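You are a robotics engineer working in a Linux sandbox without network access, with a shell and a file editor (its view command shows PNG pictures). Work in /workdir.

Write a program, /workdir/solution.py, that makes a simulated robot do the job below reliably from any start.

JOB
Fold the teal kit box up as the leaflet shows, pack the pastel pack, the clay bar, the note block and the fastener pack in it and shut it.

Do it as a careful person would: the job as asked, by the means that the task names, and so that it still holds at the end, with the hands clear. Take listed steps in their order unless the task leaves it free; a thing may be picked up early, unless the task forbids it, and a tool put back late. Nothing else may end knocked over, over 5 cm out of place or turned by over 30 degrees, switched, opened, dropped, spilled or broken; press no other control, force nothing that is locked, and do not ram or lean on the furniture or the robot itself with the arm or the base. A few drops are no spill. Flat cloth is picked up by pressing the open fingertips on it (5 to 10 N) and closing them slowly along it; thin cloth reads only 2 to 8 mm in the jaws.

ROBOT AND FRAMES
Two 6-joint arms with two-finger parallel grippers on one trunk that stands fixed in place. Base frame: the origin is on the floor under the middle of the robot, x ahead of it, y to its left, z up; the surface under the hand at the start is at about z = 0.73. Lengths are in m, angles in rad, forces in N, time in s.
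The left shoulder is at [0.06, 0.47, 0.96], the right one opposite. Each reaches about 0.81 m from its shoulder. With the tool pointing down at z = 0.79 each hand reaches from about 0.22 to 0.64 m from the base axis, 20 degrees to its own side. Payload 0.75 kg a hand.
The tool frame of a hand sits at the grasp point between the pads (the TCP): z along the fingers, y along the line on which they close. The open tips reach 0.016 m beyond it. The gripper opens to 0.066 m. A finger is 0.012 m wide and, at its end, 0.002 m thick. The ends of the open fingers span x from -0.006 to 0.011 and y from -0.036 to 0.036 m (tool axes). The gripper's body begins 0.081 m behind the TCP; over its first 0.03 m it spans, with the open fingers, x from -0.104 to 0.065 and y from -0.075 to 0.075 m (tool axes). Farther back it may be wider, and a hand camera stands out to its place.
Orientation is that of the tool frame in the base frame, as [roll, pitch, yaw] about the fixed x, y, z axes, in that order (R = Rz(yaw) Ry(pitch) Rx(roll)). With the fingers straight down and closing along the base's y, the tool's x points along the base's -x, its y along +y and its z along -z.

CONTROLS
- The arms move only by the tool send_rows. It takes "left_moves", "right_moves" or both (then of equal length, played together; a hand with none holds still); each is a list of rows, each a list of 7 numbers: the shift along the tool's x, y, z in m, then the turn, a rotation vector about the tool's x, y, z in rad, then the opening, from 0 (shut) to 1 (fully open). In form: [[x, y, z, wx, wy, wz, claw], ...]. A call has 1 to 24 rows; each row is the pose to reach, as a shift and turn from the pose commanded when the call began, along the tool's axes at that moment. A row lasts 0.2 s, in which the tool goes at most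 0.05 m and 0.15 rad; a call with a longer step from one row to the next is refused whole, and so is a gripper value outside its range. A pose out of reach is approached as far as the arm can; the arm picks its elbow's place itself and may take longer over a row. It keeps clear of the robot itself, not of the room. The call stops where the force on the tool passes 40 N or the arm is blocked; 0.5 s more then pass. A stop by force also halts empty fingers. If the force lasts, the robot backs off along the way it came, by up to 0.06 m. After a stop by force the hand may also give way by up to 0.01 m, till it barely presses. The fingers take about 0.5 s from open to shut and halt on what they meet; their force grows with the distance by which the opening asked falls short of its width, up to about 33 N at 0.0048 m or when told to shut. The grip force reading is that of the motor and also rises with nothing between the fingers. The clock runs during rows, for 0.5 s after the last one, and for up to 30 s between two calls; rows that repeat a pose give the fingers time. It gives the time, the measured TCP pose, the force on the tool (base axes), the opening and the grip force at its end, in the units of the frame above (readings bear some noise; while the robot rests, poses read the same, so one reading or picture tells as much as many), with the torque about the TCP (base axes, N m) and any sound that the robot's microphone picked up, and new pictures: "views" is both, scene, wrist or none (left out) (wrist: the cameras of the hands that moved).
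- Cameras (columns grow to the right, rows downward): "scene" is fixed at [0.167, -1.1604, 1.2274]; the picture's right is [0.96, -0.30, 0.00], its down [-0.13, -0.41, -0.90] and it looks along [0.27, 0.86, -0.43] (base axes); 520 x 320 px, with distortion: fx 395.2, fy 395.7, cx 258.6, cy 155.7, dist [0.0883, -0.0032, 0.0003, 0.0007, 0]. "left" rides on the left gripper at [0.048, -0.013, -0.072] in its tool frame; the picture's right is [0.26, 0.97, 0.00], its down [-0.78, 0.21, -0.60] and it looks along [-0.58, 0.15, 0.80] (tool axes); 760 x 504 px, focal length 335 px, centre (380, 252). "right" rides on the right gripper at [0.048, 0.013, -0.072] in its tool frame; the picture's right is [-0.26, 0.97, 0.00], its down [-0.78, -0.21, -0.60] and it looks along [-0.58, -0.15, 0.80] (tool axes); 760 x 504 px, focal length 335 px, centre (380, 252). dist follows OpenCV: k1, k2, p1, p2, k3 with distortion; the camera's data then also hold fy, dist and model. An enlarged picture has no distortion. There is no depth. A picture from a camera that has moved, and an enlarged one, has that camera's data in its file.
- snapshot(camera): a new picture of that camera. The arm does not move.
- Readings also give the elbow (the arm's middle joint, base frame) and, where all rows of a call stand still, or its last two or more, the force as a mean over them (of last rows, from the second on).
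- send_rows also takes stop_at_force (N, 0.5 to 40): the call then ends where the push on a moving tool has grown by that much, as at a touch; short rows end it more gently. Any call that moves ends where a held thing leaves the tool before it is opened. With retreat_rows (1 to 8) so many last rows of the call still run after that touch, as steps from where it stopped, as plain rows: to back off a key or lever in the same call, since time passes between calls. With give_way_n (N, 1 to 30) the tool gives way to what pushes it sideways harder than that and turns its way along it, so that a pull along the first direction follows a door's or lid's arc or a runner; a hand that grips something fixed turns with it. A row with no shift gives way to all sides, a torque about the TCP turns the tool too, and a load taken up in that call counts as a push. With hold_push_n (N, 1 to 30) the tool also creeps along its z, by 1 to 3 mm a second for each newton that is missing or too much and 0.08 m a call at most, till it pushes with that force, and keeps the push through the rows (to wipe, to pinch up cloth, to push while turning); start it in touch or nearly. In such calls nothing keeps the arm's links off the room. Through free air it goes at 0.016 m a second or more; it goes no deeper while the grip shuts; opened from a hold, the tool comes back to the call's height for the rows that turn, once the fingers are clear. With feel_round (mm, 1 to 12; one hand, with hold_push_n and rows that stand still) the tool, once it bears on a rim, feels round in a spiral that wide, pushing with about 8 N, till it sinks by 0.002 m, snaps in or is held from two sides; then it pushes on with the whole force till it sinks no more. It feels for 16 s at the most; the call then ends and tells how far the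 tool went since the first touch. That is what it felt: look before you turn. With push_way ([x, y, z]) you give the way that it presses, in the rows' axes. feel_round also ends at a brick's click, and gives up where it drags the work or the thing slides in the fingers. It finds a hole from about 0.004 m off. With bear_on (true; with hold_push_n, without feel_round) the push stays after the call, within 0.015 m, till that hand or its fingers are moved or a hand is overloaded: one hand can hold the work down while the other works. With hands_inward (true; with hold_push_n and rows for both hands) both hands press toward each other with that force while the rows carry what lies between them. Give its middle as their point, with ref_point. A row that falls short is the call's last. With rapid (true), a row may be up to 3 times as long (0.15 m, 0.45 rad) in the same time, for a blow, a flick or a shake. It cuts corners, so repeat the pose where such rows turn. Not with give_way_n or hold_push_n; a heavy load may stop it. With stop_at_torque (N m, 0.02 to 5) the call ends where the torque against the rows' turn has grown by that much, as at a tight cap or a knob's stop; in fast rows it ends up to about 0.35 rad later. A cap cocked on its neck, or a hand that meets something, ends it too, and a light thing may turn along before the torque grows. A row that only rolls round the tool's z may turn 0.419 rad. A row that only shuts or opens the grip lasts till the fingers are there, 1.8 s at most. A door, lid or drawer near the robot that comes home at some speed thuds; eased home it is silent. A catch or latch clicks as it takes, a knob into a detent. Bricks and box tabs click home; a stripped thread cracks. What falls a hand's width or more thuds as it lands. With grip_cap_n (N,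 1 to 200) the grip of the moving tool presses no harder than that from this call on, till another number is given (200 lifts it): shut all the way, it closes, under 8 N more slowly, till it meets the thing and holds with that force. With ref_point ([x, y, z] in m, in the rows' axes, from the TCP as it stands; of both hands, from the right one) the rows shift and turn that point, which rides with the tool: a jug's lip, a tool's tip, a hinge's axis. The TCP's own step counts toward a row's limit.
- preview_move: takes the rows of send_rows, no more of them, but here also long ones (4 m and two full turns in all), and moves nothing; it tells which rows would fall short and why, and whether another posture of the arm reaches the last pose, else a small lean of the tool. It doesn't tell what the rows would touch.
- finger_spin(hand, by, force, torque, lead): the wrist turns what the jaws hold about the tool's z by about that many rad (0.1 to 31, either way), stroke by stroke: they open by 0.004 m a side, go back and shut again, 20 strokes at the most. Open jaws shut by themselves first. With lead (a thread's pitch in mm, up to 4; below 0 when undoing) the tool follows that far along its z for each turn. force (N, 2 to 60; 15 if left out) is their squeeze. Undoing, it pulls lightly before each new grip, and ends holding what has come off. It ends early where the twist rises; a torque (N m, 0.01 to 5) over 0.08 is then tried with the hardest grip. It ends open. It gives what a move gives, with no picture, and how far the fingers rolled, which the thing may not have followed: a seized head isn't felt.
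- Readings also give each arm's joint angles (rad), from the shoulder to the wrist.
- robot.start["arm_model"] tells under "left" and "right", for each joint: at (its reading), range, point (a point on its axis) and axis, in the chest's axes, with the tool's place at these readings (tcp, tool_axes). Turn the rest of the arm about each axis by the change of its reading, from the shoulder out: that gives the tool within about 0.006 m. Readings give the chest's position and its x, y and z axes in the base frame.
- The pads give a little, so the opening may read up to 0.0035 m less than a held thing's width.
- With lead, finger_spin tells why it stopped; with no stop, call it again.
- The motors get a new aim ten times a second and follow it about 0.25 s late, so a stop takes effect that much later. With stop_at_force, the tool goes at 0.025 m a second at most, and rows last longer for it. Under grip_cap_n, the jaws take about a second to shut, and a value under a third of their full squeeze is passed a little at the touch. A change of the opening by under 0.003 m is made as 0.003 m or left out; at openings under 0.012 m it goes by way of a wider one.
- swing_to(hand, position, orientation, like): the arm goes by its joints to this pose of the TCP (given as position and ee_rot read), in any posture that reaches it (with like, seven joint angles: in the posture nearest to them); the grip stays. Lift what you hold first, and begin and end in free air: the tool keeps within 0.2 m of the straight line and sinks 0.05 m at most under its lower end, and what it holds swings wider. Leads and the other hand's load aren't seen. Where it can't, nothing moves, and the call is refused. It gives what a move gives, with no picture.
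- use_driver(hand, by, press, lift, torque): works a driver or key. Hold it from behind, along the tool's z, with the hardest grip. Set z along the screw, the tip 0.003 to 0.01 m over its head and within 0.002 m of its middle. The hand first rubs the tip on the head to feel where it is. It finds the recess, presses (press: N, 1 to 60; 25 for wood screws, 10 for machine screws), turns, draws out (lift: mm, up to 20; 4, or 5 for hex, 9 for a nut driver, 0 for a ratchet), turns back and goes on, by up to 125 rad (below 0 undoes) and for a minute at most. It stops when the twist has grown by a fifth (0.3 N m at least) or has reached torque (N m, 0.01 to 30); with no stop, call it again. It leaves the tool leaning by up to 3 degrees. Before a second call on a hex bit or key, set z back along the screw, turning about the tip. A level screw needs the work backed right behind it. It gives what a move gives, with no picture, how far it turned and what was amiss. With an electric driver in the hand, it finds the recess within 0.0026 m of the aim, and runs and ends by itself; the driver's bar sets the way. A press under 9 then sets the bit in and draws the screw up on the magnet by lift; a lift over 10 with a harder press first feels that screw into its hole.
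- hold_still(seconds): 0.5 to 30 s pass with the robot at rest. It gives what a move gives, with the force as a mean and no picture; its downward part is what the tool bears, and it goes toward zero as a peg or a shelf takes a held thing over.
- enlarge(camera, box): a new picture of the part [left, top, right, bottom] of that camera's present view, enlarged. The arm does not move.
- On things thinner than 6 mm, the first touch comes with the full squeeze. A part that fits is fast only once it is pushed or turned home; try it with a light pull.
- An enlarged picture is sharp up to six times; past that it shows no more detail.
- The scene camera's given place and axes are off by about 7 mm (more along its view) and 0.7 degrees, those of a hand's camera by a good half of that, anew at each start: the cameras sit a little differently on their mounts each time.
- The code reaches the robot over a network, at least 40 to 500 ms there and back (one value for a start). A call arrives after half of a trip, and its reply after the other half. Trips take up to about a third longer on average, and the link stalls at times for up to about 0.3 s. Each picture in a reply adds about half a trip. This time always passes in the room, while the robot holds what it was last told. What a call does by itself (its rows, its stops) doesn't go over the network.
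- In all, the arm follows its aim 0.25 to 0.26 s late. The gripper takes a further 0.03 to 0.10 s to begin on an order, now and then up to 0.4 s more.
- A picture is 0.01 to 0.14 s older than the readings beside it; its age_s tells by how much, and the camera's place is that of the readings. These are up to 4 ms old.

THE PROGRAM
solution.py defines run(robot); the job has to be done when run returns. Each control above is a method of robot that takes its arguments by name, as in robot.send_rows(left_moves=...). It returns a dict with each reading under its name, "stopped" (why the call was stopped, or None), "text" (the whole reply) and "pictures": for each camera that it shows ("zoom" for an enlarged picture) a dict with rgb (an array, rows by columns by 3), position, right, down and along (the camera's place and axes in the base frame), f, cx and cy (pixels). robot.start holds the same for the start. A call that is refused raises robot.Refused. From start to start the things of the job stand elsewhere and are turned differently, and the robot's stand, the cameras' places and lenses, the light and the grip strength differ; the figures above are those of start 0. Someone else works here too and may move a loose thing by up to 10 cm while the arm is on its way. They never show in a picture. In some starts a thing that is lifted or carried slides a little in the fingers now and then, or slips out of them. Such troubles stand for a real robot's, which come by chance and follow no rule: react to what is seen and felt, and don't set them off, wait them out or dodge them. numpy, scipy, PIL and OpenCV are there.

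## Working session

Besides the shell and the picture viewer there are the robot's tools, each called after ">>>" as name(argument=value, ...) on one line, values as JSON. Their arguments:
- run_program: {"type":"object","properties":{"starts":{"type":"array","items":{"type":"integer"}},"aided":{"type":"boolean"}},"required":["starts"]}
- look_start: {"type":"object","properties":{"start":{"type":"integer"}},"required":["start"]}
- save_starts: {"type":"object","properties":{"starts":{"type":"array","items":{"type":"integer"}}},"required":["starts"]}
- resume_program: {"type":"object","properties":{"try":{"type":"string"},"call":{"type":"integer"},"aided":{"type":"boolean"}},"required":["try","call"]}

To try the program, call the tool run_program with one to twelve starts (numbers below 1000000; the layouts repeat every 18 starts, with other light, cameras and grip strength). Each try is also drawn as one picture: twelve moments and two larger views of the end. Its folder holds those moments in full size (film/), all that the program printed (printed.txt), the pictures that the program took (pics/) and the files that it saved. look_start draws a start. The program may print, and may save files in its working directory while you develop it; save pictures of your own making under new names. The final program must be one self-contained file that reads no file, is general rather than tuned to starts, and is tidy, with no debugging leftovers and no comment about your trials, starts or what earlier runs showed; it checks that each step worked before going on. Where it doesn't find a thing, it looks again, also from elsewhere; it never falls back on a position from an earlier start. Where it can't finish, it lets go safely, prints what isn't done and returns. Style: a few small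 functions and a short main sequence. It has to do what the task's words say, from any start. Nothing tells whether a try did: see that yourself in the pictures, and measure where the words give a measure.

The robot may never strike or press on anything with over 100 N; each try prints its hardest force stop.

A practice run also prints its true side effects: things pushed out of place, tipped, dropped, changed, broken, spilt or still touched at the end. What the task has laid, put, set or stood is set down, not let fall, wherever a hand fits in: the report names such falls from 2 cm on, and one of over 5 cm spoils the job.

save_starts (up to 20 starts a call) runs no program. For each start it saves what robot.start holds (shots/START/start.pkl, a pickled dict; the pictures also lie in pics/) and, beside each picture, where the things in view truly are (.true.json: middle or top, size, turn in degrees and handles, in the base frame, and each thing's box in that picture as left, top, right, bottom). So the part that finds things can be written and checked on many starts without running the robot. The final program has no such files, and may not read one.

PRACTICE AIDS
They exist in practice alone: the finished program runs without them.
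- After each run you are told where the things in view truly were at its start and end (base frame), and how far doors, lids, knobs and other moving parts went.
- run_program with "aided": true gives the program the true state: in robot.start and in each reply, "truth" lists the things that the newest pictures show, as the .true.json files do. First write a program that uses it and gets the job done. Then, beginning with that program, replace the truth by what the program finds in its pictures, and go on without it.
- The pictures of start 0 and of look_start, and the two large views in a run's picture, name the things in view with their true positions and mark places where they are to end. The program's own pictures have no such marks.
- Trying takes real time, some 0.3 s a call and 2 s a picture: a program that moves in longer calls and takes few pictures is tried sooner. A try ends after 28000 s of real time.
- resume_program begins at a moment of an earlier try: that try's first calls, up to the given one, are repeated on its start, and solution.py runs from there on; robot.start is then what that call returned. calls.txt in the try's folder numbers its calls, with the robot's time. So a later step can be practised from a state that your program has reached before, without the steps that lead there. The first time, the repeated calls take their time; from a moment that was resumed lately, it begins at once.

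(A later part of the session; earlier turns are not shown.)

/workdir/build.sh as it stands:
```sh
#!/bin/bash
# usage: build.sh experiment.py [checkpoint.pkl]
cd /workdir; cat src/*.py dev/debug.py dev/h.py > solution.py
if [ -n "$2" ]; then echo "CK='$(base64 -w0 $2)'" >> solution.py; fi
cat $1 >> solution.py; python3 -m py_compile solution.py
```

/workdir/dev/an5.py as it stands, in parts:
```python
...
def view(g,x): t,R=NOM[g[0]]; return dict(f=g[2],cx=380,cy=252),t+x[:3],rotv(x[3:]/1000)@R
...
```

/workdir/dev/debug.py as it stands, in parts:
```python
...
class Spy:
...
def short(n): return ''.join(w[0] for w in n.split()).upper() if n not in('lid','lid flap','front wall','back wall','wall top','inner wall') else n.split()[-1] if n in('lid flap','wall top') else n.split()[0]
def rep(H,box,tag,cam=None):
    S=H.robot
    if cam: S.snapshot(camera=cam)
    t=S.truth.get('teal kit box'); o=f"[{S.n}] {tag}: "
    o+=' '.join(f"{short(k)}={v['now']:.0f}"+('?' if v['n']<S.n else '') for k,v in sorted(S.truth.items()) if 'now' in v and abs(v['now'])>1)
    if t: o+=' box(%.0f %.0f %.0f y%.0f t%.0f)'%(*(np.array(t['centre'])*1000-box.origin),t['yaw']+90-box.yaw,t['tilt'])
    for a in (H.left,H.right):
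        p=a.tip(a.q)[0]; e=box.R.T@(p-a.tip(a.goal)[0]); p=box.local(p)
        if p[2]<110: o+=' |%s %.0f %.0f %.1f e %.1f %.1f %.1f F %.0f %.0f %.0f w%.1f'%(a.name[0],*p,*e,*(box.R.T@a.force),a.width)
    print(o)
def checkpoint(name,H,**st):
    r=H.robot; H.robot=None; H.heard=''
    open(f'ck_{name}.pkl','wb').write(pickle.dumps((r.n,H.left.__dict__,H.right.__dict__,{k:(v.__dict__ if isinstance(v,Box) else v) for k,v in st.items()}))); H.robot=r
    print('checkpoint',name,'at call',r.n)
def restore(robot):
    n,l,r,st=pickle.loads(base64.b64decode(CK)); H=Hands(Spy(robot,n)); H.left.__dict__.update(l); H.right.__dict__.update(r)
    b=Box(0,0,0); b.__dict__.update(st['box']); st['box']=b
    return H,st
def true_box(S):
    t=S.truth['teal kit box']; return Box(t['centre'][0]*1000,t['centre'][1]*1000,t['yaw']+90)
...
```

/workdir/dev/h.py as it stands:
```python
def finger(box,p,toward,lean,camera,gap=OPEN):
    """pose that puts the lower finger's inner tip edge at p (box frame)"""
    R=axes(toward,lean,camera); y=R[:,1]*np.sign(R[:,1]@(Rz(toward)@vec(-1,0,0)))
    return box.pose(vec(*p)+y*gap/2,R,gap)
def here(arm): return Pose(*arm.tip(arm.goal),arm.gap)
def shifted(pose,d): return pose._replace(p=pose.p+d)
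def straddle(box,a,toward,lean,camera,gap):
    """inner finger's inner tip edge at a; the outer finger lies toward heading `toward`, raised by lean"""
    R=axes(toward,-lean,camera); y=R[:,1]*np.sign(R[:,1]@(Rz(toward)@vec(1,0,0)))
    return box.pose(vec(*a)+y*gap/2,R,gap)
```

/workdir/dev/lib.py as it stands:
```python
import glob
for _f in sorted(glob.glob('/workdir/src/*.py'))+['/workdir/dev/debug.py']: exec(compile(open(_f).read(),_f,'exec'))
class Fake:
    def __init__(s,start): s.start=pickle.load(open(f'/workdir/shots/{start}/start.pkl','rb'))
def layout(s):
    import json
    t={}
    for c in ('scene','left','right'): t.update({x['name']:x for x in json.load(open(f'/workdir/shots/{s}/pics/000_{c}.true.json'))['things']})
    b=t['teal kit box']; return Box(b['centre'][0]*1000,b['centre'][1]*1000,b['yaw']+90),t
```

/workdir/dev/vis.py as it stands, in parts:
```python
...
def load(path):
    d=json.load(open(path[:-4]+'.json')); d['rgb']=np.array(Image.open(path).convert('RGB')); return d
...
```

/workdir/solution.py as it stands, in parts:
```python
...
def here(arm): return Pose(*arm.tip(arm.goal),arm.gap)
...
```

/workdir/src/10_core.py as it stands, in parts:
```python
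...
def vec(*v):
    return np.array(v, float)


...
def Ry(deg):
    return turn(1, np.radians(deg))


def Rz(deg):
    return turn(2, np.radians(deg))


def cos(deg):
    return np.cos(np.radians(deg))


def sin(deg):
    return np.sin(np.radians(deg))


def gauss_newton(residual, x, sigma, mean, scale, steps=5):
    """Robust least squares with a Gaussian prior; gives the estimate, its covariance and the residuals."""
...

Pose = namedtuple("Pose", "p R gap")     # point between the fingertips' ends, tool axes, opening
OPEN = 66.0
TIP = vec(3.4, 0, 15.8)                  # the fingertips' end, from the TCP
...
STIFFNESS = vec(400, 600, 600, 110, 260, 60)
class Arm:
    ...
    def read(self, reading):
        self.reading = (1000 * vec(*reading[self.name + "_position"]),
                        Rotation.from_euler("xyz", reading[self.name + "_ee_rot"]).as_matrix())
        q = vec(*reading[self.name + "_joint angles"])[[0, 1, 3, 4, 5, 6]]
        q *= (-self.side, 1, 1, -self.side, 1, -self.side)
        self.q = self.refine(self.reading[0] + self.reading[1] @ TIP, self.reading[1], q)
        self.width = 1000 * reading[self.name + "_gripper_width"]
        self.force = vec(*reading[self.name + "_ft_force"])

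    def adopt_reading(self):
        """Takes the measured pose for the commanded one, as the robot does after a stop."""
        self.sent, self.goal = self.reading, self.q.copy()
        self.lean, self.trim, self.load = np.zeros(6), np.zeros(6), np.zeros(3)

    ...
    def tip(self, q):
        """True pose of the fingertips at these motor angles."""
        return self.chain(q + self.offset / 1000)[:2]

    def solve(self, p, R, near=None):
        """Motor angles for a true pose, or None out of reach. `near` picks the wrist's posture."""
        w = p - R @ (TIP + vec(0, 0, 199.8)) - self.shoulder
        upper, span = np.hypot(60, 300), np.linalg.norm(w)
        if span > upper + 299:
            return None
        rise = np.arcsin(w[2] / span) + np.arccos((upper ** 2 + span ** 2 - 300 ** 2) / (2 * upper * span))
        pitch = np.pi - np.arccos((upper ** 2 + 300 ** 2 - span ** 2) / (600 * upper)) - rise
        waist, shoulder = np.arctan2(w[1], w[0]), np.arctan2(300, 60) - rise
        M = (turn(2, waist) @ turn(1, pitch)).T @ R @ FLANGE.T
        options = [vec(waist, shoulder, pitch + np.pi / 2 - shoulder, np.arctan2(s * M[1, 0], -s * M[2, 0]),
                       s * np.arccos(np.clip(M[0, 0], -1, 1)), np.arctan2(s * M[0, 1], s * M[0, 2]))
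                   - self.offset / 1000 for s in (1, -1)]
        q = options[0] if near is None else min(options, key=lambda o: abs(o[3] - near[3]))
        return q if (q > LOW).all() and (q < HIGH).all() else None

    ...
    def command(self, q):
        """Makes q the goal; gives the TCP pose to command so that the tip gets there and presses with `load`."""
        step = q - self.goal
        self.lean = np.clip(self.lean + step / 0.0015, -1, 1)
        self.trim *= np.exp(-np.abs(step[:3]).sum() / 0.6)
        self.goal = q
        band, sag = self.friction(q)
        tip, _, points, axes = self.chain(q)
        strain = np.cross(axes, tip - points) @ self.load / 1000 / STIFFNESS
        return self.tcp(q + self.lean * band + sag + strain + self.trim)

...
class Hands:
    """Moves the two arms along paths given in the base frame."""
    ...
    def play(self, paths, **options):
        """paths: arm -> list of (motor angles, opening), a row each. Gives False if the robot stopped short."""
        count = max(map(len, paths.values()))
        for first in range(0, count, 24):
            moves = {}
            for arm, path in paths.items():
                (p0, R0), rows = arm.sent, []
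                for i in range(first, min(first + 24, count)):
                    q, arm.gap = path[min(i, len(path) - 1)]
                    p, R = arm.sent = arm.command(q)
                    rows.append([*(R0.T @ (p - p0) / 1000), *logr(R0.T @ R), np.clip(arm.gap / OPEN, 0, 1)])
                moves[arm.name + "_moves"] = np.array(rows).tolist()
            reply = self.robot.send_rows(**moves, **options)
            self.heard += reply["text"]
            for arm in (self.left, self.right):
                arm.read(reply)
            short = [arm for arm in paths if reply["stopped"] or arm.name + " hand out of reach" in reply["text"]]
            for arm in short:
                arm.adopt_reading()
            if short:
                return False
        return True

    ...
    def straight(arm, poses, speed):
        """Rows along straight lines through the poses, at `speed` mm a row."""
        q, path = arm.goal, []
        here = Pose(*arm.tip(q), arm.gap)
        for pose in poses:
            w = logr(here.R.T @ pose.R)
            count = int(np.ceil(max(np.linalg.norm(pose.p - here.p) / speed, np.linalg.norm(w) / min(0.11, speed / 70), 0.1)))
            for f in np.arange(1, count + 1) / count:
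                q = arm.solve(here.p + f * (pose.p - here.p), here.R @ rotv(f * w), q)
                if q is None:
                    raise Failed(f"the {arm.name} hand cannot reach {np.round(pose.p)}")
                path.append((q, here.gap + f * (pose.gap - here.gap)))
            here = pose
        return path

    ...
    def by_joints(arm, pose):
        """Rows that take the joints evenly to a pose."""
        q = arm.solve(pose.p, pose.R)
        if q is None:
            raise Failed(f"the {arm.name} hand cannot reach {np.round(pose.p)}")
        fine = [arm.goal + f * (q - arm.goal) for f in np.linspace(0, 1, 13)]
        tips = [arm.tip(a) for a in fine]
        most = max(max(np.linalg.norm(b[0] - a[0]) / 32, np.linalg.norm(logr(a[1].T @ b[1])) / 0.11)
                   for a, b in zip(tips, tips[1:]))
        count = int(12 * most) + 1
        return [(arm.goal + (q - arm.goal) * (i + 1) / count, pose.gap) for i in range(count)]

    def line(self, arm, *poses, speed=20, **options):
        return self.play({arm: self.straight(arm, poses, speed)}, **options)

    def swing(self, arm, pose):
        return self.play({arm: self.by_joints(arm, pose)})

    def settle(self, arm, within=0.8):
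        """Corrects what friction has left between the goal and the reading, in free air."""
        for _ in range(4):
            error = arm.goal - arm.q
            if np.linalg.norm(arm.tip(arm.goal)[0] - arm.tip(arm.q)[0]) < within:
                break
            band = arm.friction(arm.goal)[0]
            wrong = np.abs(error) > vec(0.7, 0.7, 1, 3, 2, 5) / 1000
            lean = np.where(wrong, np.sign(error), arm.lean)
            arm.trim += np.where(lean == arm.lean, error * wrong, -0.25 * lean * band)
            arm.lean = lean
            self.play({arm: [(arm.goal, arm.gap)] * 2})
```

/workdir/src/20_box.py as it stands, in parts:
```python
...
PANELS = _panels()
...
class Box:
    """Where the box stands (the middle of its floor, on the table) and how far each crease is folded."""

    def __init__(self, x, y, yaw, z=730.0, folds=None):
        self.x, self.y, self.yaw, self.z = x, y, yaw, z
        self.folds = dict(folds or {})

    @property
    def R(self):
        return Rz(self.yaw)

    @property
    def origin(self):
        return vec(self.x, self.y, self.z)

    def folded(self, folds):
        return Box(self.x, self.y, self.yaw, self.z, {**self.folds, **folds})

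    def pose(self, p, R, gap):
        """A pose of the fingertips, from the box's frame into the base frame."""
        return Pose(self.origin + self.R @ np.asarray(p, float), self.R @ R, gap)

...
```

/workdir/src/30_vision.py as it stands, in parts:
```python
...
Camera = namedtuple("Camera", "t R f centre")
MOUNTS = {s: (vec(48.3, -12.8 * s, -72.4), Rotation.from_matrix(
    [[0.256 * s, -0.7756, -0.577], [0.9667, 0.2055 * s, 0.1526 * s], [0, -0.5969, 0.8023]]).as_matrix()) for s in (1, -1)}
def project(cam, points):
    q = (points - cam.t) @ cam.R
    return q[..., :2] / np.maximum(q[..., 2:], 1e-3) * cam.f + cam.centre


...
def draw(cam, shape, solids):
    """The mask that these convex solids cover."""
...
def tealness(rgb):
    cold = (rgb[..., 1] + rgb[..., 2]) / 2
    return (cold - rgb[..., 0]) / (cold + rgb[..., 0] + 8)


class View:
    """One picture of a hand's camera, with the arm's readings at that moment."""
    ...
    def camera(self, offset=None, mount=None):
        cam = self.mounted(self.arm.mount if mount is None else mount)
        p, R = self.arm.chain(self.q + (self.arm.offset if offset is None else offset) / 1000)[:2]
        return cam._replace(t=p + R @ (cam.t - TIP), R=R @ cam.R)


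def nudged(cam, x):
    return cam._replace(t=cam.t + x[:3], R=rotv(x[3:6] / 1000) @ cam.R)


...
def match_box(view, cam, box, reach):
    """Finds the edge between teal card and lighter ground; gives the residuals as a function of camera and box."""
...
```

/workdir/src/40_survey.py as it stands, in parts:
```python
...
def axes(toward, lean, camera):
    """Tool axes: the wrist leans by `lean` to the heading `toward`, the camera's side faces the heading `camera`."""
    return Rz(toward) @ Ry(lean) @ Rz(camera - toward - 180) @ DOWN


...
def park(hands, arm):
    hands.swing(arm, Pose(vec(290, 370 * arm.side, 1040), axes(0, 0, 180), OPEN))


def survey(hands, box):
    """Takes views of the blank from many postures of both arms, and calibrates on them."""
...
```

View /workdir/m.png

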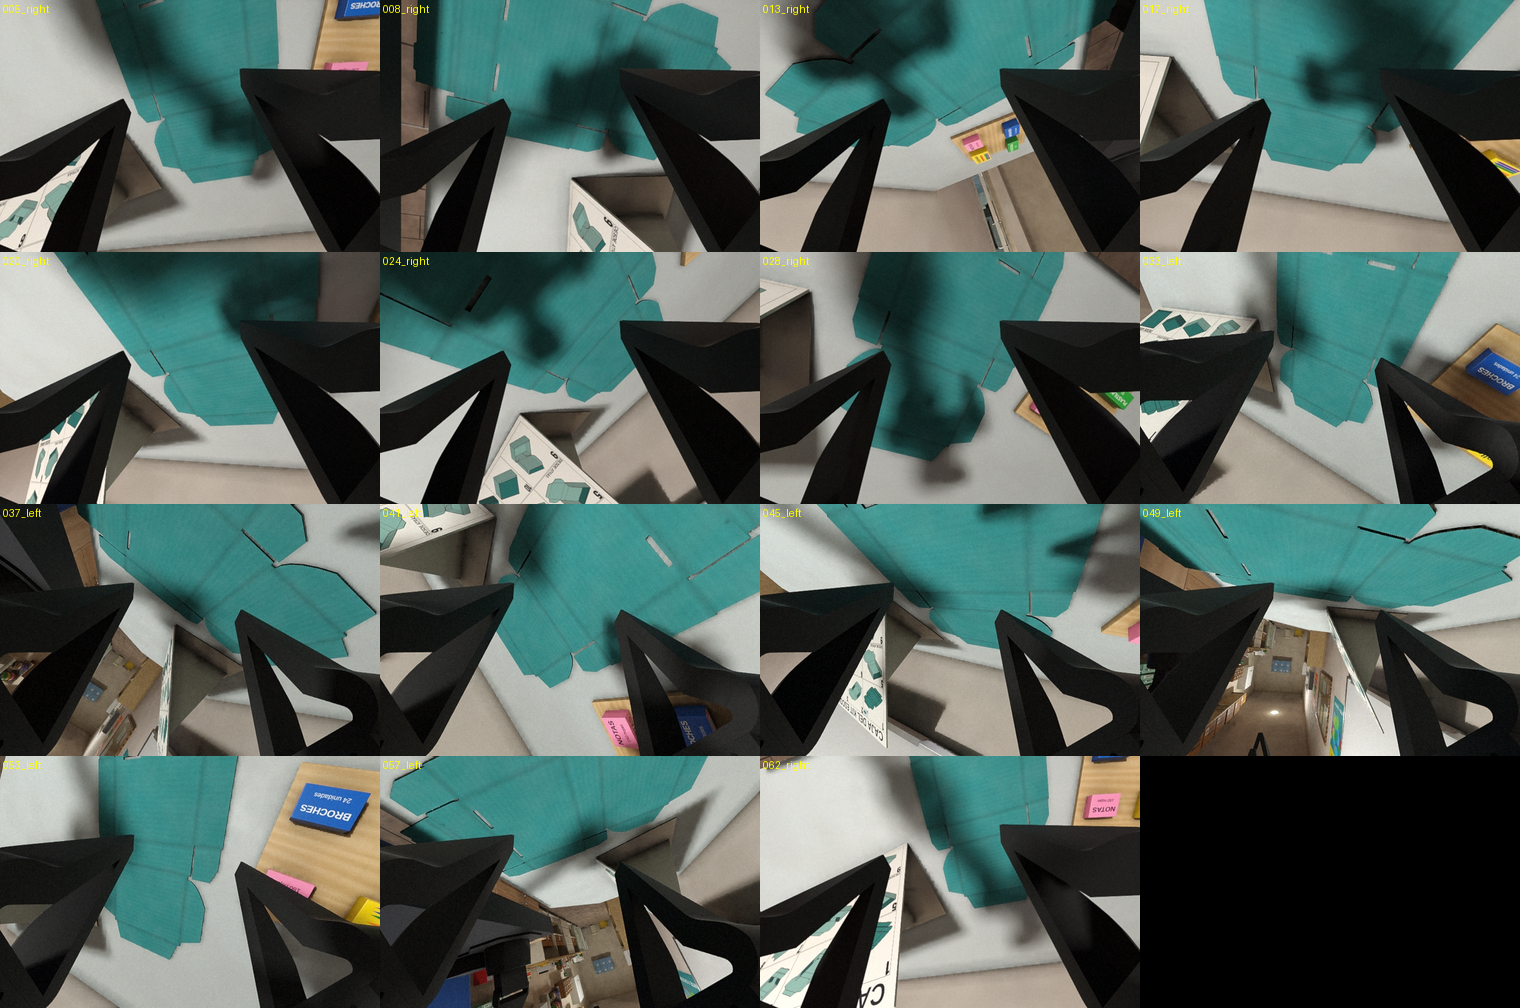

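```bash
cd /workdir; cat > src/45_track.py <<'E'


# ---------------------------------------------------------------- following the box

def card_map(view):
    """At a quarter of the size: +1 on teal card, -1 on light ground, 0 where something dark hides both."""
    rgb = cv2.resize(view.rgb, None, fx=0.25, fy=0.25, interpolation=cv2.INTER_AREA)
    teal = tealness(rgb)
    card = (teal > 0.2) & (np.abs(rgb[..., 1] - rgb[..., 2]) < 0.25 * rgb.max(2))
    return card.astype(float) - (~card & (rgb.max(2) > 70))


def overlap(maps, box):
    solids = box.solids()
    return sum(np.sum(draw(cam, card.shape, solids) * card) for cam, card in maps)


def search(views, box, loose):
    """Coarse place of the box and angles of the loose creases (name: range), by the area that it covers."""
    maps = [(c._replace(f=c.f / 4, centre=c.centre / 4), card_map(v)) for v in views for c in [v.camera()]]
    for step in (32, 16, 8, 4, 2):
        while True:
            moved = [Box(box.x + x, box.y + y, box.yaw + turned / 2, box.z, box.folds)
                     for x, y, turned in step * np.vstack([np.zeros(3), np.eye(3), -np.eye(3)])]
            best = int(np.argmax([overlap(maps, b) for b in moved]))
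            box = moved[best]
            if best == 0:
                break
        for name, (low, high) in loose.items() if step in (8, 2) else ():
            now = box.folds.get(name, 0)
            box = max((box.folded({name: a}) for a in [now, *np.arange(low, high + 1, 6)]),
                      key=lambda b: overlap(maps, b) - 0.15 * abs(b.folds[name] - now))
    return box


def fit(views, box, loose):
    """Fits the box's place and its creases to the views' edges; gives the box and how sure each angle is."""
    box = search(views, box, loose)
    names = [name for name in PANELS if name in loose or box.folds.get(name, 0)]
    cams = [v.camera() for v in views]

    def unpack(x):
        return (Box(x[0], x[1], x[2], box.z, dict(zip(names, x[3:]))),
                [nudged(cam, y) for cam, y in zip(cams, x[3 + len(names):].reshape(-1, 6))])

    x = mean = np.r_[box.x, box.y, box.yaw, [box.folds.get(name, 0) for name in names], np.zeros(6 * len(views))]
    sigma = np.r_[10, 10, 5, [12 if name in loose else 3 for name in names], np.tile([0.5] * 3 + [2] * 3, len(views))]
    for reach in (12, 6, 3):
        guess, seen_from = unpack(x)
        matches = [match_box(v, cam, guess, reach) for v, cam in zip(views, seen_from)]

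        def residual(y):
            b, c = unpack(y)
            return np.concatenate([match(cam, b) for match, cam in zip(matches, c)])

        x, covariance, r = gauss_newton(residual, x, sigma, mean, reach / 4, 2)
    found = unpack(x)[0]
    found.doubt = dict(zip(names, np.sqrt(np.diag(covariance))[3:]))
    found.support = int((np.abs(r) < 1).sum())
    DEBUG_FIT(views, box, loose, found, r)
    return found


def view_from(hands, arm, point, heading, slant=35, distance=300):
    """A view of the point from this heading, `slant` off the vertical."""
    for lean in (slant - 18, slant - 28, slant - 38):
        R = axes(heading, lean, heading)
        pose = Pose(point + Rz(heading) @ Ry(slant) @ vec(0, 0, distance) - R @ (MOUNTS[arm.side][0] - TIP), R, OPEN)
        q = arm.solve(pose.p, pose.R)
        if q is not None and q[2] > 0.45:
            break
    hands.swing(arm, pose)
    hands.play({arm: [(arm.goal, OPEN)] * 2})
    return View(hands, arm)


def observe(hands, box, loose={}, centre=(0, 0, 0), headings=(-130, 155)):
    """Looks at the box with the right hand and gives it as it stands now."""
    point = box.origin + box.R @ vec(*centre)
    return fit([view_from(hands, hands.right, point, heading) for heading in headings], box, loose)
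E
cat >> dev/debug.py <<'E'
FITS=[0]
def overlay(v,box):
    im=np.ascontiguousarray(v.rgb.astype(np.uint8)); cam=v.camera()
    for c in box.solids():
        if ((c-cam.t)@cam.R[:,2]).min()>5: cv2.polylines(im,[np.round((project(cam,(c[len(c)//2:]+c[:len(c)//2])/2)-.5)*8).astype(np.int32)],True,(255,60,60),1,cv2.LINE_AA,shift=3)
    return im
def pname(k): return k if isinstance(k,str) else short(('left ' if k[1]>0 else 'right ')+k[0].replace('wing','lid wing'))
def DEBUG_FIT(views,box,loose,found,r):
    FITS[0]+=1; n=FITS[0]
    print(f'  fit{n}: {found.x:.1f} {found.y:.1f} {found.yaw:.1f}',' '.join(f'{pname(k)}={a:.0f}~{found.doubt[k]:.0f}' for k,a in found.folds.items() if k in loose or abs(a)>2),f'n={found.support}/{len(r)}')
    if globals().get('OFFLINE'): return
    cv2.imwrite(f'fit{n:02d}.jpg',np.hstack([overlay(v,found) for v in views])[...,::-1])
    pickle.dump(([(cv2.imencode('.png',v.rgb.round().astype(np.uint8))[1],tuple(v.camera())) for v in views],box.__dict__,loose),open(f'fit{n:02d}.pkl','wb'))
E
cat > dev/e11.py <<'E'
def run(robot):
    H=Hands(Spy(robot)); tb=true_box(H.robot); L,Rr=H.left,H.right
    box=survey(H,Box(tb.x+5,tb.y-5,tb.yaw+2)); park(H,L)
    box=observe(H,box)
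    checkpoint('survey',H,box=box)
    out=[]
    def keep(): v=View(H,Rr); out.append((v.rgb.astype(np.uint8),tuple(v.camera()),L.tip(L.q)))
    for p,R in (((300,-200,960),axes(0,10,0)),((330,-150,860),axes(0,30,0))):
        H.swing(Rr,Pose(vec(*p),R,OPEN)); keep()
    H.swing(Rr,Pose(vec(330,-200,950),axes(-90,45,-90),OPEN))
    for cam,gap in ((180,66),(90,0)):
        H.swing(L,Pose(vec(330,150,850),axes(0,0,cam),gap)); H.settle(L); keep()
    pickle.dump(out,open('geo.pkl','wb'))
E
./build.sh dev/e11.py
```

```text
(no output)
```

>>> run_program(starts=[7], aided=true)

```text
start 7: the program ran to its end; ended at 131 s after 63 calls; force stops 0; side effects: none; picture: runs/019_start7/film.png
truly, at the start (base frame, m): teal kit box middle [0.335, -0.153, 0.731], turned -84.0 degrees; pastel pack middle [0.423, 0.202, 0.747], turned -82.0 degrees; teal kit box inside top [0.337, -0.152, 0.733], turned -84.0 degrees; clay bar middle [0.333, 0.19, 0.748], turned -82.0 degrees; note block middle [0.436, 0.1, 0.747], turned -82.0 degrees; fastener pack middle [0.347, 0.088, 0.748], turned -82.0 degrees; school goods board middle [0.384, 0.151, 0.734], turned -82.0 degrees; teal kit box left front ear middle [0.235, -0.06, 0.731], turned to -0.0 degrees (shut 90.0, open 0.0); teal kit box left side middle [0.325, -0.05, 0.731], turned to 0.0 degrees (shut 90.0, open 0.0); teal kit box front wall middle [0.248, -0.162, 0.731], turned to -0.0 degrees (shut 90.0, open 0.0); teal kit box wall top middle [0.223, -0.164, 0.731], turned to -0.0 degrees (shut 90.0, open 0.0); teal kit box inner wall middle [0.198, -0.167, 0.731], turned to -0.0 degrees (shut 90.0, open 0.0); teal kit box left back ear middle [0.412, -0.041, 0.731], turned to 0.0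 degrees (shut 90.0, open 0.0); teal kit box left lid wing middle [0.499, -0.042, 0.731], turned to 0.0 degrees (shut 90.0, open 0.0); teal kit box back wall middle [0.423, -0.143, 0.731], turned to -0.0 degrees (shut 90.0, open 0.0); teal kit box right front ear middle [0.256, -0.265, 0.731], turned to -0.0 degrees (shut 90.0, open 0.0)
truly, at the end (base frame, m): teal kit box middle [0.335, -0.153, 0.731], turned -84.0 degrees; pastel pack middle [0.423, 0.202, 0.747], turned -82.0 degrees; teal kit box inside top [0.337, -0.152, 0.733], turned -84.0 degrees; clay bar middle [0.333, 0.19, 0.748], turned -82.0 degrees; note block middle [0.436, 0.1, 0.747], turned -82.0 degrees; fastener pack middle [0.347, 0.088, 0.748], turned -82.0 degrees; school goods board middle [0.384, 0.151, 0.734], turned -82.0 degrees; teal kit box right side middle [0.346, -0.255, 0.731], turned to 0.0 degrees (shut 90.0, open 0.0); teal kit box left side middle [0.325, -0.05, 0.731], turned to 0.0 degrees (shut 90.0, open 0.0); teal kit box left back ear middle [0.412, -0.041, 0.731], turned to 0.0 degrees (shut 90.0, open 0.0); teal kit box right front ear middle [0.256, -0.265, 0.731], turned to -0.0 degrees (shut 90.0, open 0.0); teal kit box front wall middle [0.248, -0.162, 0.731], turned to -0.0 degrees (shut 90.0, open 0.0); teal kit box wall top middle [0.223, -0.164, 0.731], turned to -0.0 degrees (shut 90.0, open 0.0); teal kit box right back ear middle [0.433, -0.246, 0.731], turned to 0.0 degrees (shut 90.0, open 0.0); teal kit box left front ear middle [0.235, -0.06, 0.731], turned to -0.0 degrees (shut 90.0, open 0.0); teal kit box back wall middle [0.423, -0.143, 0.731], turned to -0.0 degrees (shut 90.0, open 0.0)
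truly, parts that move: teal kit box left front ear turns from 90 (shut) to 0 (open) degrees: -0 at the start, -0 to -0 on the way, -0 at the end; teal kit box left side turns from 90 (shut) to 0 (open) degrees: 0 at the start, 0 to 0 on the way, 0 at the end; teal kit box front wall turns from 90 (shut) to 0 (open) degrees: -0 at the start, -0 to -0 on the way, -0 at the end; teal kit box wall top turns from 90 (shut) to 0 (open) degrees: -0 at the start, -0 to -0 on the way, -0 at the end; teal kit box inner wall turns from 90 (shut) to 0 (open) degrees: -0 at the start, -0 to -0 on the way, -0 at the end; teal kit box left back ear turns from 90 (shut) to 0 (open) degrees: 0 at the start, 0 to 0 on the way, 0 at the end; teal kit box left lid wing turns from 90 (shut) to 0 (open) degrees: 0 at the start, 0 to 0 on the way, 0 at the end; teal kit box back wall turns from 90 (shut) to 0 (open) degrees: -0 at the start, -0 to -0 on the way, -0 at the end
calibrated 14 14 0.28 [ 343.5 -149.9    6.   731.4   -2.4   -2.7    7.8   27.8  -28.1  -13.2    3.7    1.6    1.4   -1.8   -3.     1.4   14.9    8.5  -16.8  -21.9  -17.7  -65.3   -0.    -1.5   -0.8    2.1   -4.7    6.9]
  fit1: 342.2 -150.3 5.9  n=328/357
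checkpoint survey at call 51
```

```bash
cd /workdir; cat > dev/an11.py <<'E'
exec(open('dev/lib.py').read())
out=pickle.load(open('runs/019_start7/geo.pkl','rb')); ims=[]
def boxl(im,cam,lo,hi,p,R,col):
    c=np.array([[x,y,z] for x in (lo[0],hi[0]) for y in (lo[1],hi[1]) for z in (lo[2],hi[2])])@R.T+p; q=project(cam,c).astype(int)
    for i in range(8):
        for b in (1,2,4):
            if not i&b: cv2.line(im,tuple(q[i]),tuple(q[i|b]),col,1)
for k,(rgb,cam,(p,R)) in enumerate(out):
    cam=Camera(*cam); im=np.ascontiguousarray((255*(rgb/255)**.6).astype(np.uint8))
    if k<2:
        print(cam.t)
        for x,z,col in ((150,833,(255,0,0)),(200,730,(0,255,0)),(100,833,(255,255,0))):
            q=project(cam,np.array([(x,y,z) for y in range(-400,100,20)],float)).astype(np.int32); cv2.polylines(im,[q],False,col,1)
    else:
        boxl(im,cam,(-104,-75,-111),(65,75,-81),p-R@TIP,R,(255,0,0))
    ims.append(im)
cv2.imwrite('m.png',np.vstack([np.hstack(ims[:2]),np.hstack(ims[2:]),cv2.imread('runs/019_start7/fit01.jpg')[...,::-1]])[...,::-1])
E
python3 dev/an11.py
```

```text
[ 359.7 -210.4 1040.2]
[ 413.8 -161.1  916.2]
```

View /workdir/m.png

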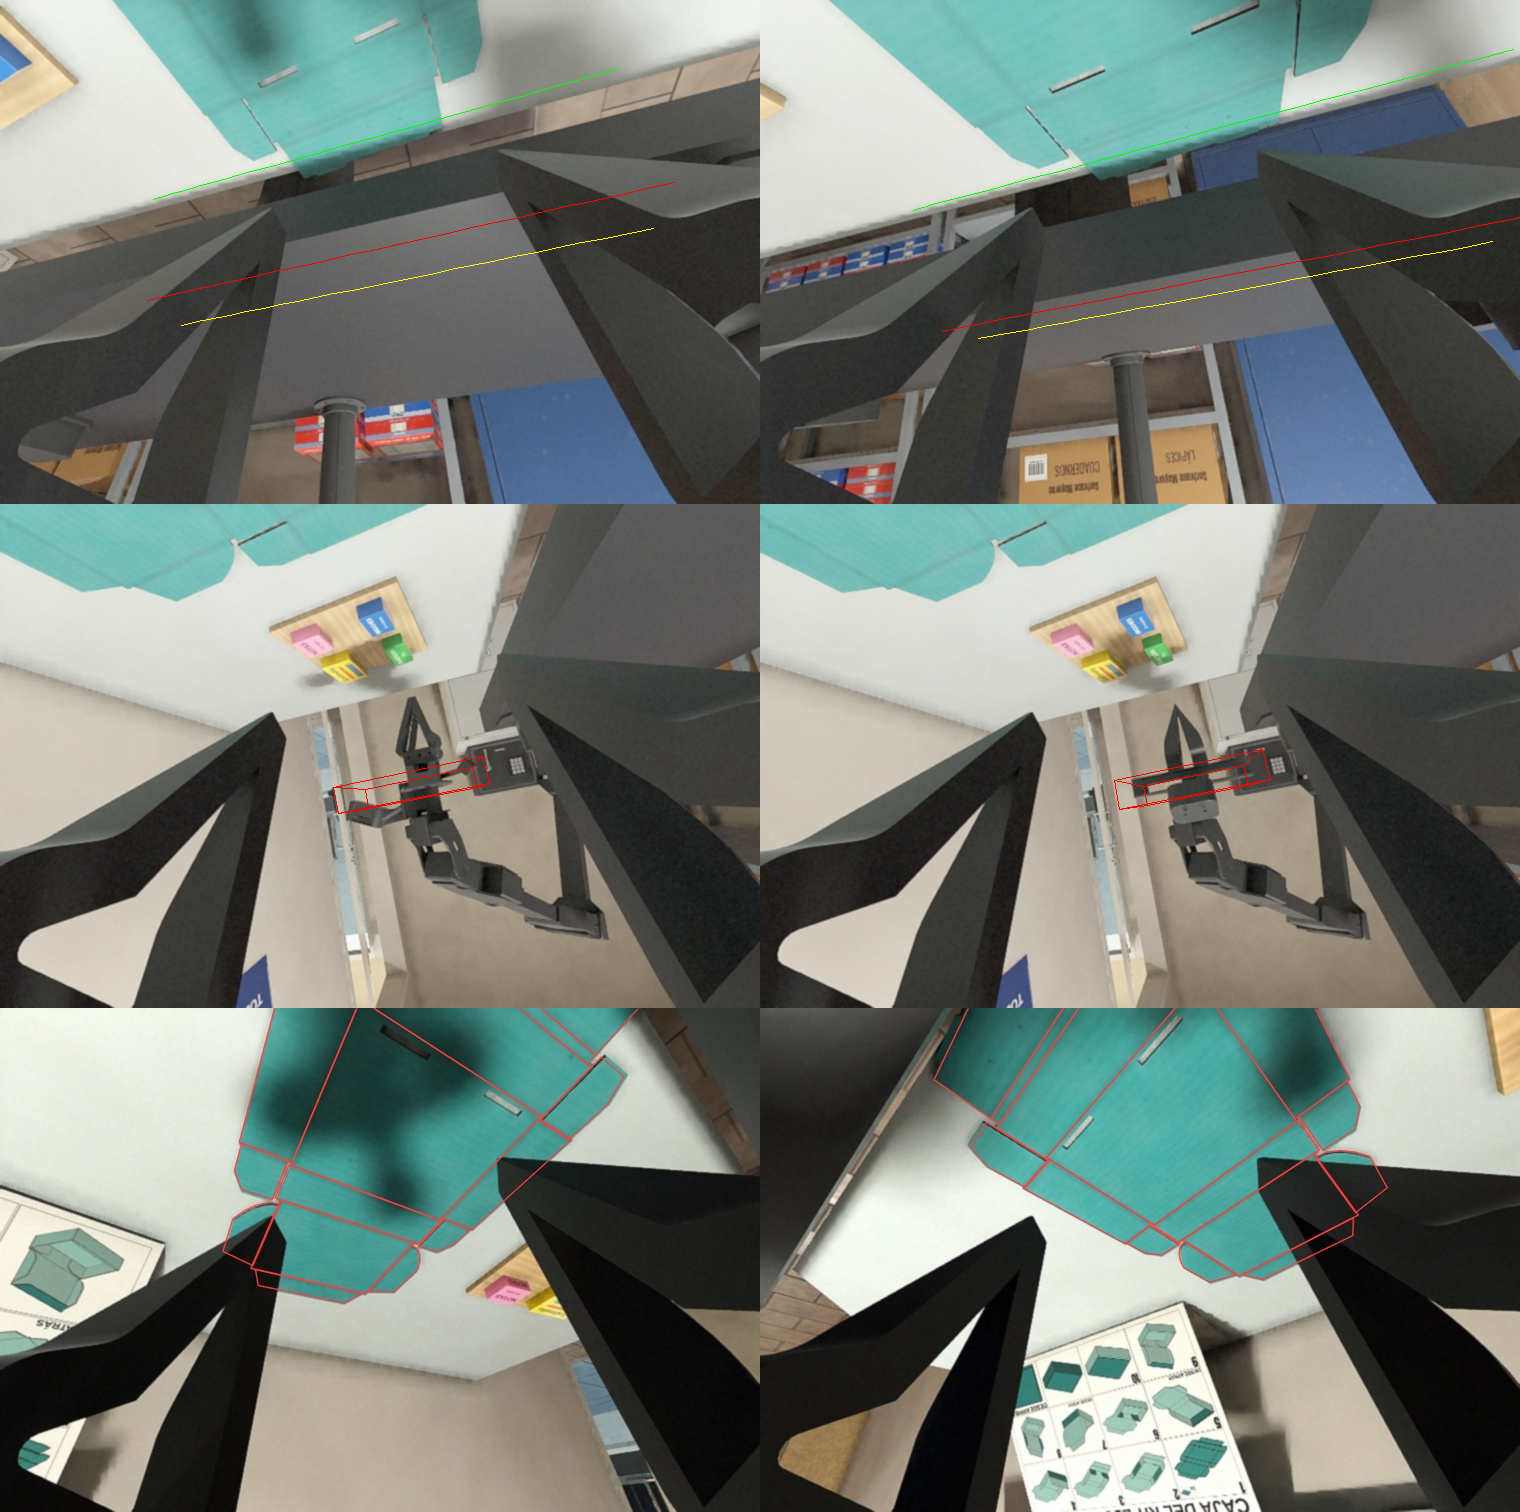

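```bash
cd /workdir; python3 - <<'E'
s=open('src/10_core.py').read()
s=s.replace('''Pose = namedtuple("Pose", "p R gap")     # point between the fingertips' ends, tool axes, opening''','''# The point between the fingertips' ends, the tool's axes, the opening and the downward push (N).
Pose = namedtuple("Pose", "p R gap push", defaults=(0,))''')
s=s.replace("self.lean, self.trim, self.load = np.zeros(6), np.zeros(6), np.zeros(3)","self.lean, self.trim, self.push = np.zeros(6), np.zeros(6), 0")
s=s.replace("and presses with `load`.","and bears down with `push`.")
s=s.replace("strain = np.cross(axes, tip - points) @ self.load / 1000 / STIFFNESS","strain = -self.push * np.cross(axes, tip - points)[:, 2] / 1000 / STIFFNESS")
s=s.replace("list of (motor angles, opening), a row each","list of (motor angles, opening, push), a row each")
s=s.replace("q, arm.gap = path[min","q, arm.gap, arm.push = path[min")
s=s.replace("here = Pose(*arm.tip(q), arm.gap)","here = arm.pose")
s=s.replace("path.append((q, here.gap + f * (pose.gap - here.gap)))","path.append((q, here.gap + f * (pose.gap - here.gap), here.push + f * (pose.push - here.push)))")
s=s.replace("* (i + 1) / count, pose.gap) for","* (i + 1) / count, pose.gap, 0) for")
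s=s.replace("self.play({arm: [(arm.goal, arm.gap)] * 2})","self.stay(arm)")
s=s.replace('''    def settle(''','''    def stay(self, arm, gap=None, rows=2, **options):
        return self.play({arm: [(arm.goal, arm.gap if gap is None else gap, arm.push)] * rows}, **options)

    def settle(''')
s=s.replace('''    def solve(self''','''    @property
    def pose(self):
        return Pose(*self.tip(self.goal), self.gap, self.push)

    def solve(self''')
s=s.replace("min(0.11, speed / 70)","min(0.125, speed / 70)")
s=s.replace('''        self.force = vec(*reading[self.name + "_ft_force"])''','''        self.force, self.grip = vec(*reading[self.name + "_ft_force"]), reading[self.name + "_gripper_force"]''')
s=s.replace("def settle(self, arm, within=0.8)","def settle(self, arm, within=1.2)").replace("for _ in range(4):\n            error","for _ in range(3):\n            error")
open('src/10_core.py','w').write(s)
s=open('src/20_box.py').read()
s=s.replace("def pose(self, p, R, gap):","def pose(self, p, R, gap, push=0):").replace("self.R @ R, gap)","self.R @ R, gap, push)")
open('src/20_box.py','w').write(s)
for f in ('src/40_survey.py','src/45_track.py'):
    s=open(f).read(); s=s.replace("hands.play({arm: [(arm.goal, OPEN)] * 2})","hands.stay(arm)").replace("(slant - 18, slant - 28, slant - 38)","(slant - 26, slant - 34, slant - 42)"); open(f,'w').write(s)
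s=open('dev/debug.py').read()
s=s.replace("w%.1f'%(a.name[0],*p,*e,*(box.R.T@a.force),a.width)","w%.1f g%.0f'%(a.name[0],*p,*e,*(box.R.T@a.force),a.width,getattr(a,'grip',0))")
s=s.replace("H.left.__dict__.update(l); H.right.__dict__.update(r)","H.left.__dict__.update(l); H.right.__dict__.update(r); FITS[0]=0")
open('dev/debug.py','w').write(s)
E
cat > dev/h.py <<'E'
def shifted(pose,d): return pose._replace(p=pose.p+d)
def now(H,k): return H.robot.truth[k]['now']
def straddle(box,a,toward,lean,camera,gap,push=0):
    R=axes(toward,-lean,camera); y=R[:,1]*np.sign(R[:,1]@(Rz(toward)@vec(1,0,0)))
    return box.pose(vec(*a)+y*gap/2,R,gap,push)
def shut(path): return [(q,0,p) for q,g,p in path]
E
cat > dev/e12.py <<'E'
def stroke(H,box,s,d,th0,phi,steps=False):
    Rr=H.right
    A=lambda z,lean,gap,push=0: straddle(box,(0,s*(81.5-d),z),90*s,lean,180,gap,push)
    g=min(66,d+43*cos(th0)+8); l0=-2.3 if th0<5 else 0
    H.swing(Rr,A(60,l0,g)); H.line(Rr,A(8,l0,g)); H.settle(Rr)
    H.line(Rr,A(2,l0,g,1),speed=3); rep(H,box,'touch')
    H.stay(Rr,0,6,grip_cap_n=8); rep(H,box,'closed')
    w=Rr.width; h=43*sin(th0)
    def gap(lean):
        f=lean-l0; b=d*cos(f); c=d*d+2*d*h*sin(f)+h*h-43**2
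        return w+(b+np.sqrt(b*b-c))-(d+43*cos(th0))
    H.play({Rr:shut(H.straight(Rr,[A(2,l0,w,10)],5))})
    if steps:
        for l in np.arange(10,phi+1,10):
            H.play({Rr:shut(H.straight(Rr,[A(2,l,gap(l),10)],10))}); rep(H,box,f'lean {l} gap {gap(l):.1f}')
        H.line(Rr,A(3,phi,Rr.width+5),A(12,phi,Rr.width+8),speed=5)
    else:
        H.play({Rr:[(q,0 if p>9.9 else g,p) for q,g,p in H.straight(Rr,[A(2,phi/2,gap(phi/2),10),A(2,phi,gap(phi),10),A(2,phi,gap(phi),10),A(3,phi,gap(phi)+5),A(12,phi,gap(phi)+8)],10)]})
    H.line(Rr,A(70,phi/2,60)); rep(H,box,'released')
def run(robot):
    H,st=restore(robot); box=st['box']; L,Rr=H.left,H.right
    for s in (-1,1):
        k=('side',s)
        stroke(H,box,s,10,0,33)
        box=observe(H,box,{k:(0,90)}); rep(H,box,'seen')
        stroke(H,box,s,16,box.folds[k],40,True)
        box=observe(H,box,{k:(0,120)}); rep(H,box,'seen')
    checkpoint('side',H,box=box)
E
./build.sh dev/e12.py runs/019_start7/ck_survey.pkl
```

```text
(no output)
```

>>> resume_program(try="runs/019_start7", call=51, aided=true)

```text
start 7: the program ran to its end; ended at 240 s after 66 calls; force stops 0; side effects: none; picture: runs/020_start7/film.png
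truly, at the start (base frame, m): teal kit box middle [0.335, -0.153, 0.731], turned -84.0 degrees; pastel pack middle [0.423, 0.202, 0.747], turned -82.0 degrees; teal kit box inside top [0.337, -0.152, 0.733], turned -84.0 degrees; clay bar middle [0.333, 0.19, 0.748], turned -82.0 degrees; note block middle [0.436, 0.1, 0.747], turned -82.0 degrees; fastener pack middle [0.347, 0.088, 0.748], turned -82.0 degrees; school goods board middle [0.384, 0.151, 0.734], turned -82.0 degrees; teal kit box left front ear middle [0.235, -0.06, 0.731], turned to -0.0 degrees (shut 90.0, open 0.0); teal kit box left side middle [0.325, -0.05, 0.731], turned to 0.0 degrees (shut 90.0, open 0.0); teal kit box front wall middle [0.248, -0.162, 0.731], turned to -0.0 degrees (shut 90.0, open 0.0); teal kit box wall top middle [0.223, -0.164, 0.731], turned to -0.0 degrees (shut 90.0, open 0.0); teal kit box inner wall middle [0.198, -0.167, 0.731], turned to -0.0 degrees (shut 90.0, open 0.0); teal kit box left back ear middle [0.412, -0.041, 0.731], turned to 0.0 degrees (shut 90.0, open 0.0); teal kit box left lid wing middle [0.499, -0.042, 0.731], turned to 0.0 degrees (shut 90.0, open 0.0); teal kit box back wall middle [0.423, -0.143, 0.731], turned to -0.0 degrees (shut 90.0, open 0.0); teal kit box right front ear middle [0.256, -0.265, 0.731], turned to -0.0 degrees (shut 90.0, open 0.0)
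truly, at the end (base frame, m): teal kit box middle [0.35, -0.194, 0.732], turned -82.0 degrees; pastel pack middle [0.423, 0.202, 0.747], turned -82.0 degrees; teal kit box inside top [0.352, -0.194, 0.733], turned -82.0 degrees; note block middle [0.436, 0.1, 0.747], turned -82.0 degrees; fastener pack middle [0.347, 0.088, 0.748], turned -82.0 degrees; teal kit box left front ear middle [0.246, -0.106, 0.732], turned to 0.4 degrees (shut 90.0, open 0.0); teal kit box front wall middle [0.263, -0.207, 0.732], turned to 0.0 degrees (shut 90.0, open 0.0); teal kit box wall top middle [0.238, -0.211, 0.732], turned to -0.0 degrees (shut 90.0, open 0.0); teal kit box inner wall middle [0.214, -0.214, 0.732], turned to -0.0 degrees (shut 90.0, open 0.0); teal kit box left side middle [0.335, -0.092, 0.732], turned to 0.0 degrees (shut 90.0, open 0.0); teal kit box right front ear middle [0.275, -0.309, 0.732], turned to 0.2 degrees (shut 90.0, open 0.0); teal kit box left back ear middle [0.422, -0.08, 0.732], turned to 0.4 degrees (shut 90.0, open 0.0); teal kit box back wall middle [0.437, -0.182, 0.732], turned to -0.0 degrees (shut 90.0, open 0.0); teal kit box right side middle [0.365, -0.297, 0.732], turned to 0.1 degrees (shut 90.0, open 0.0); teal kit box right back ear middle [0.451, -0.284, 0.732], turned to 0.3 degrees (shut 90.0, open 0.0); teal kit box left lid wing middle [0.509, -0.077, 0.732], turned to 0.0 degrees (shut 90.0, open 0.0)
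truly, parts that move: teal kit box left front ear turns from 90 (shut) to 0 (open) degrees: -0 at the start, -0 to 0.4 on the way, 0.4 at the end; teal kit box left side turns from 90 (shut) to 0 (open) degrees: 0 at the start, 0 to 1.8 on the way, 0 at the end; teal kit box front wall turns from 90 (shut) to 0 (open) degrees: -0 at the start, -0 to 0.2 on the way, 0 at the end; teal kit box wall top turns from 90 (shut) to 0 (open) degrees: -0 at the start, -0 to -0 on the way, -0 at the end; teal kit box inner wall turns from 90 (shut) to 0 (open) degrees: -0 at the start, -0 to -0 on the way, -0 at the end; teal kit box left back ear turns from 90 (shut) to 0 (open) degrees: 0 at the start, 0 to 0.4 on the way, 0.4 at the end; teal kit box left lid wing turns from 90 (shut) to 0 (open) degrees: 0 at the start, 0 to 0 on the way, 0 at the end; teal kit box back wall turns from 90 (shut) to 0 (open) degrees: -0 at the start, -0 to 0.1 on the way, -0 at the end
[54] touch:  box(-6 -2 -0 y0 t0) |r -1 -102 1.2 e -0.9 0.3 0.4 F -0 -0 3 w60.8 g0
[55] closed:  box(-5 -4 -0 y0 t0) |r 0 -102 1.1 e 0.4 -0.1 0.3 F -0 -1 8 w47.4 g7
[58] released:  box(-3 8 -0 y-1 t0) |r 0 -100 78.0 e 0.3 0.7 -0.5 F 5 4 -2 w60.8 g0
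  fit1: 344.3 -139.7 4.7 RS=-0~1 n=281/348
[64] seen:  box(-5 -2 -0 y0 t0)
[67] touch:  box(-5 -2 -0 y0 t0) |r -1 -100 1.1 e -0.6 -1.4 0.4 F -3 -1 6 w65.6 g0
[68] closed:  box(-4 -4 -0 y0 t0) |r 0 -100 1.3 e 0.2 -1.3 0.6 F -2 -1 8 w53.4 g8
[70] lean 10 gap 52.9:  box(-2 3 1 y-1 t0) |r 0 -91 5.9 e 0.3 0.5 -0.7 F -2 -2 4 w34.2 g0
[71] lean 20 gap 51.8:  box(-2 3 -0 y-1 t0) |r -2 -90 8.7 e -1.6 -0.3 -2.2 F -4 -5 2 w13.4 g0
[72] lean 30 gap 50.1:  box(-2 3 -0 y-1 t0) |r -2 -87 11.9 e -2.0 0.3 -2.6 F -4 -5 2 w0.0 g14
[73] lean 40 gap 47.9:  box(-2 3 -0 y-1 t0) |r -2 -83 14.1 e -1.9 0.4 -3.3 F -5 -5 2 w0.0 g14
[75] released:  box(-2 3 -0 y-1 t0) |r 2 -93 80.5 e 1.7 0.4 0.2 F 5 5 -3 w60.5 g0
  fit2: 347.3 -135.0 4.0 RS=0~1 n=281/339
[81] seen:  box(-5 -2 -0 y0 t0)
[87] touch:  box(-5 -2 -0 y0 t0) |r -2 102 0.5 e -2.2 0.1 -0.2 F -5 -5 6 w63.0 g0
[88] closed: LS=2 box(-4 -4 -0 y0 t0) |r -2 105 1.3 e -1.5 3.1 0.5 F -0 1 7 w33.6 g5
[91] released:  box(-0 -36 1 y2 t0) |r -1 103 79.0 e -0.6 2.6 0.5 F 0 -1 -4 w60.2 g0
  fit3: 352.8 -168.6 6.4 LS=0~1 n=289/345
[97] seen:  box(-6 -2 1 y-0 t0)
[103] touch:  box(-6 -2 -0 y-0 t0) |r 1 100 0.8 e 0.6 2.0 0.1 F -2 -4 6 w65.9 g0
[104] closed: LS=1 box(-5 -1 -0 y1 t0) |r 1 101 1.0 e 0.9 2.4 0.3 F -1 -2 7 w47.4 g6
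[106] lean 10 gap 46.9:  box(-3 -24 -0 y2 t0) |r -2 87 3.2 e -2.1 -1.9 -2.9 F 2 3 -1 w0.0 g26
[107] lean 20 gap 45.8:  box(-3 -24 1 y2 t0) |r -3 83 4.3 e -2.8 -4.2 -5.6 F 6 4 -5 w0.0 g26
[108] lean 30 gap 44.0:  box(-3 -24 1 y2 t0) |r -2 81 7.2 e -2.4 -3.3 -5.8 F 6 4 -4 w0.0 g25
[109] lean 40 gap 41.8:  box(-3 -24 1 y2 t0) |r -3 79 10.2 e -3.4 -2.3 -5.2 F 0 1 2 w0.0 g26
[111] released:  box(-3 -25 1 y2 t0) |r -1 95 80.4 e -1.1 0.9 0.1 F 1 -1 -4 w60.2 g0
  fit4: 355.8 -192.3 8.1 LS=1~1 n=287/332
[117] seen:  box(-6 -2 1 y-0 t0)
checkpoint side at call 117
```

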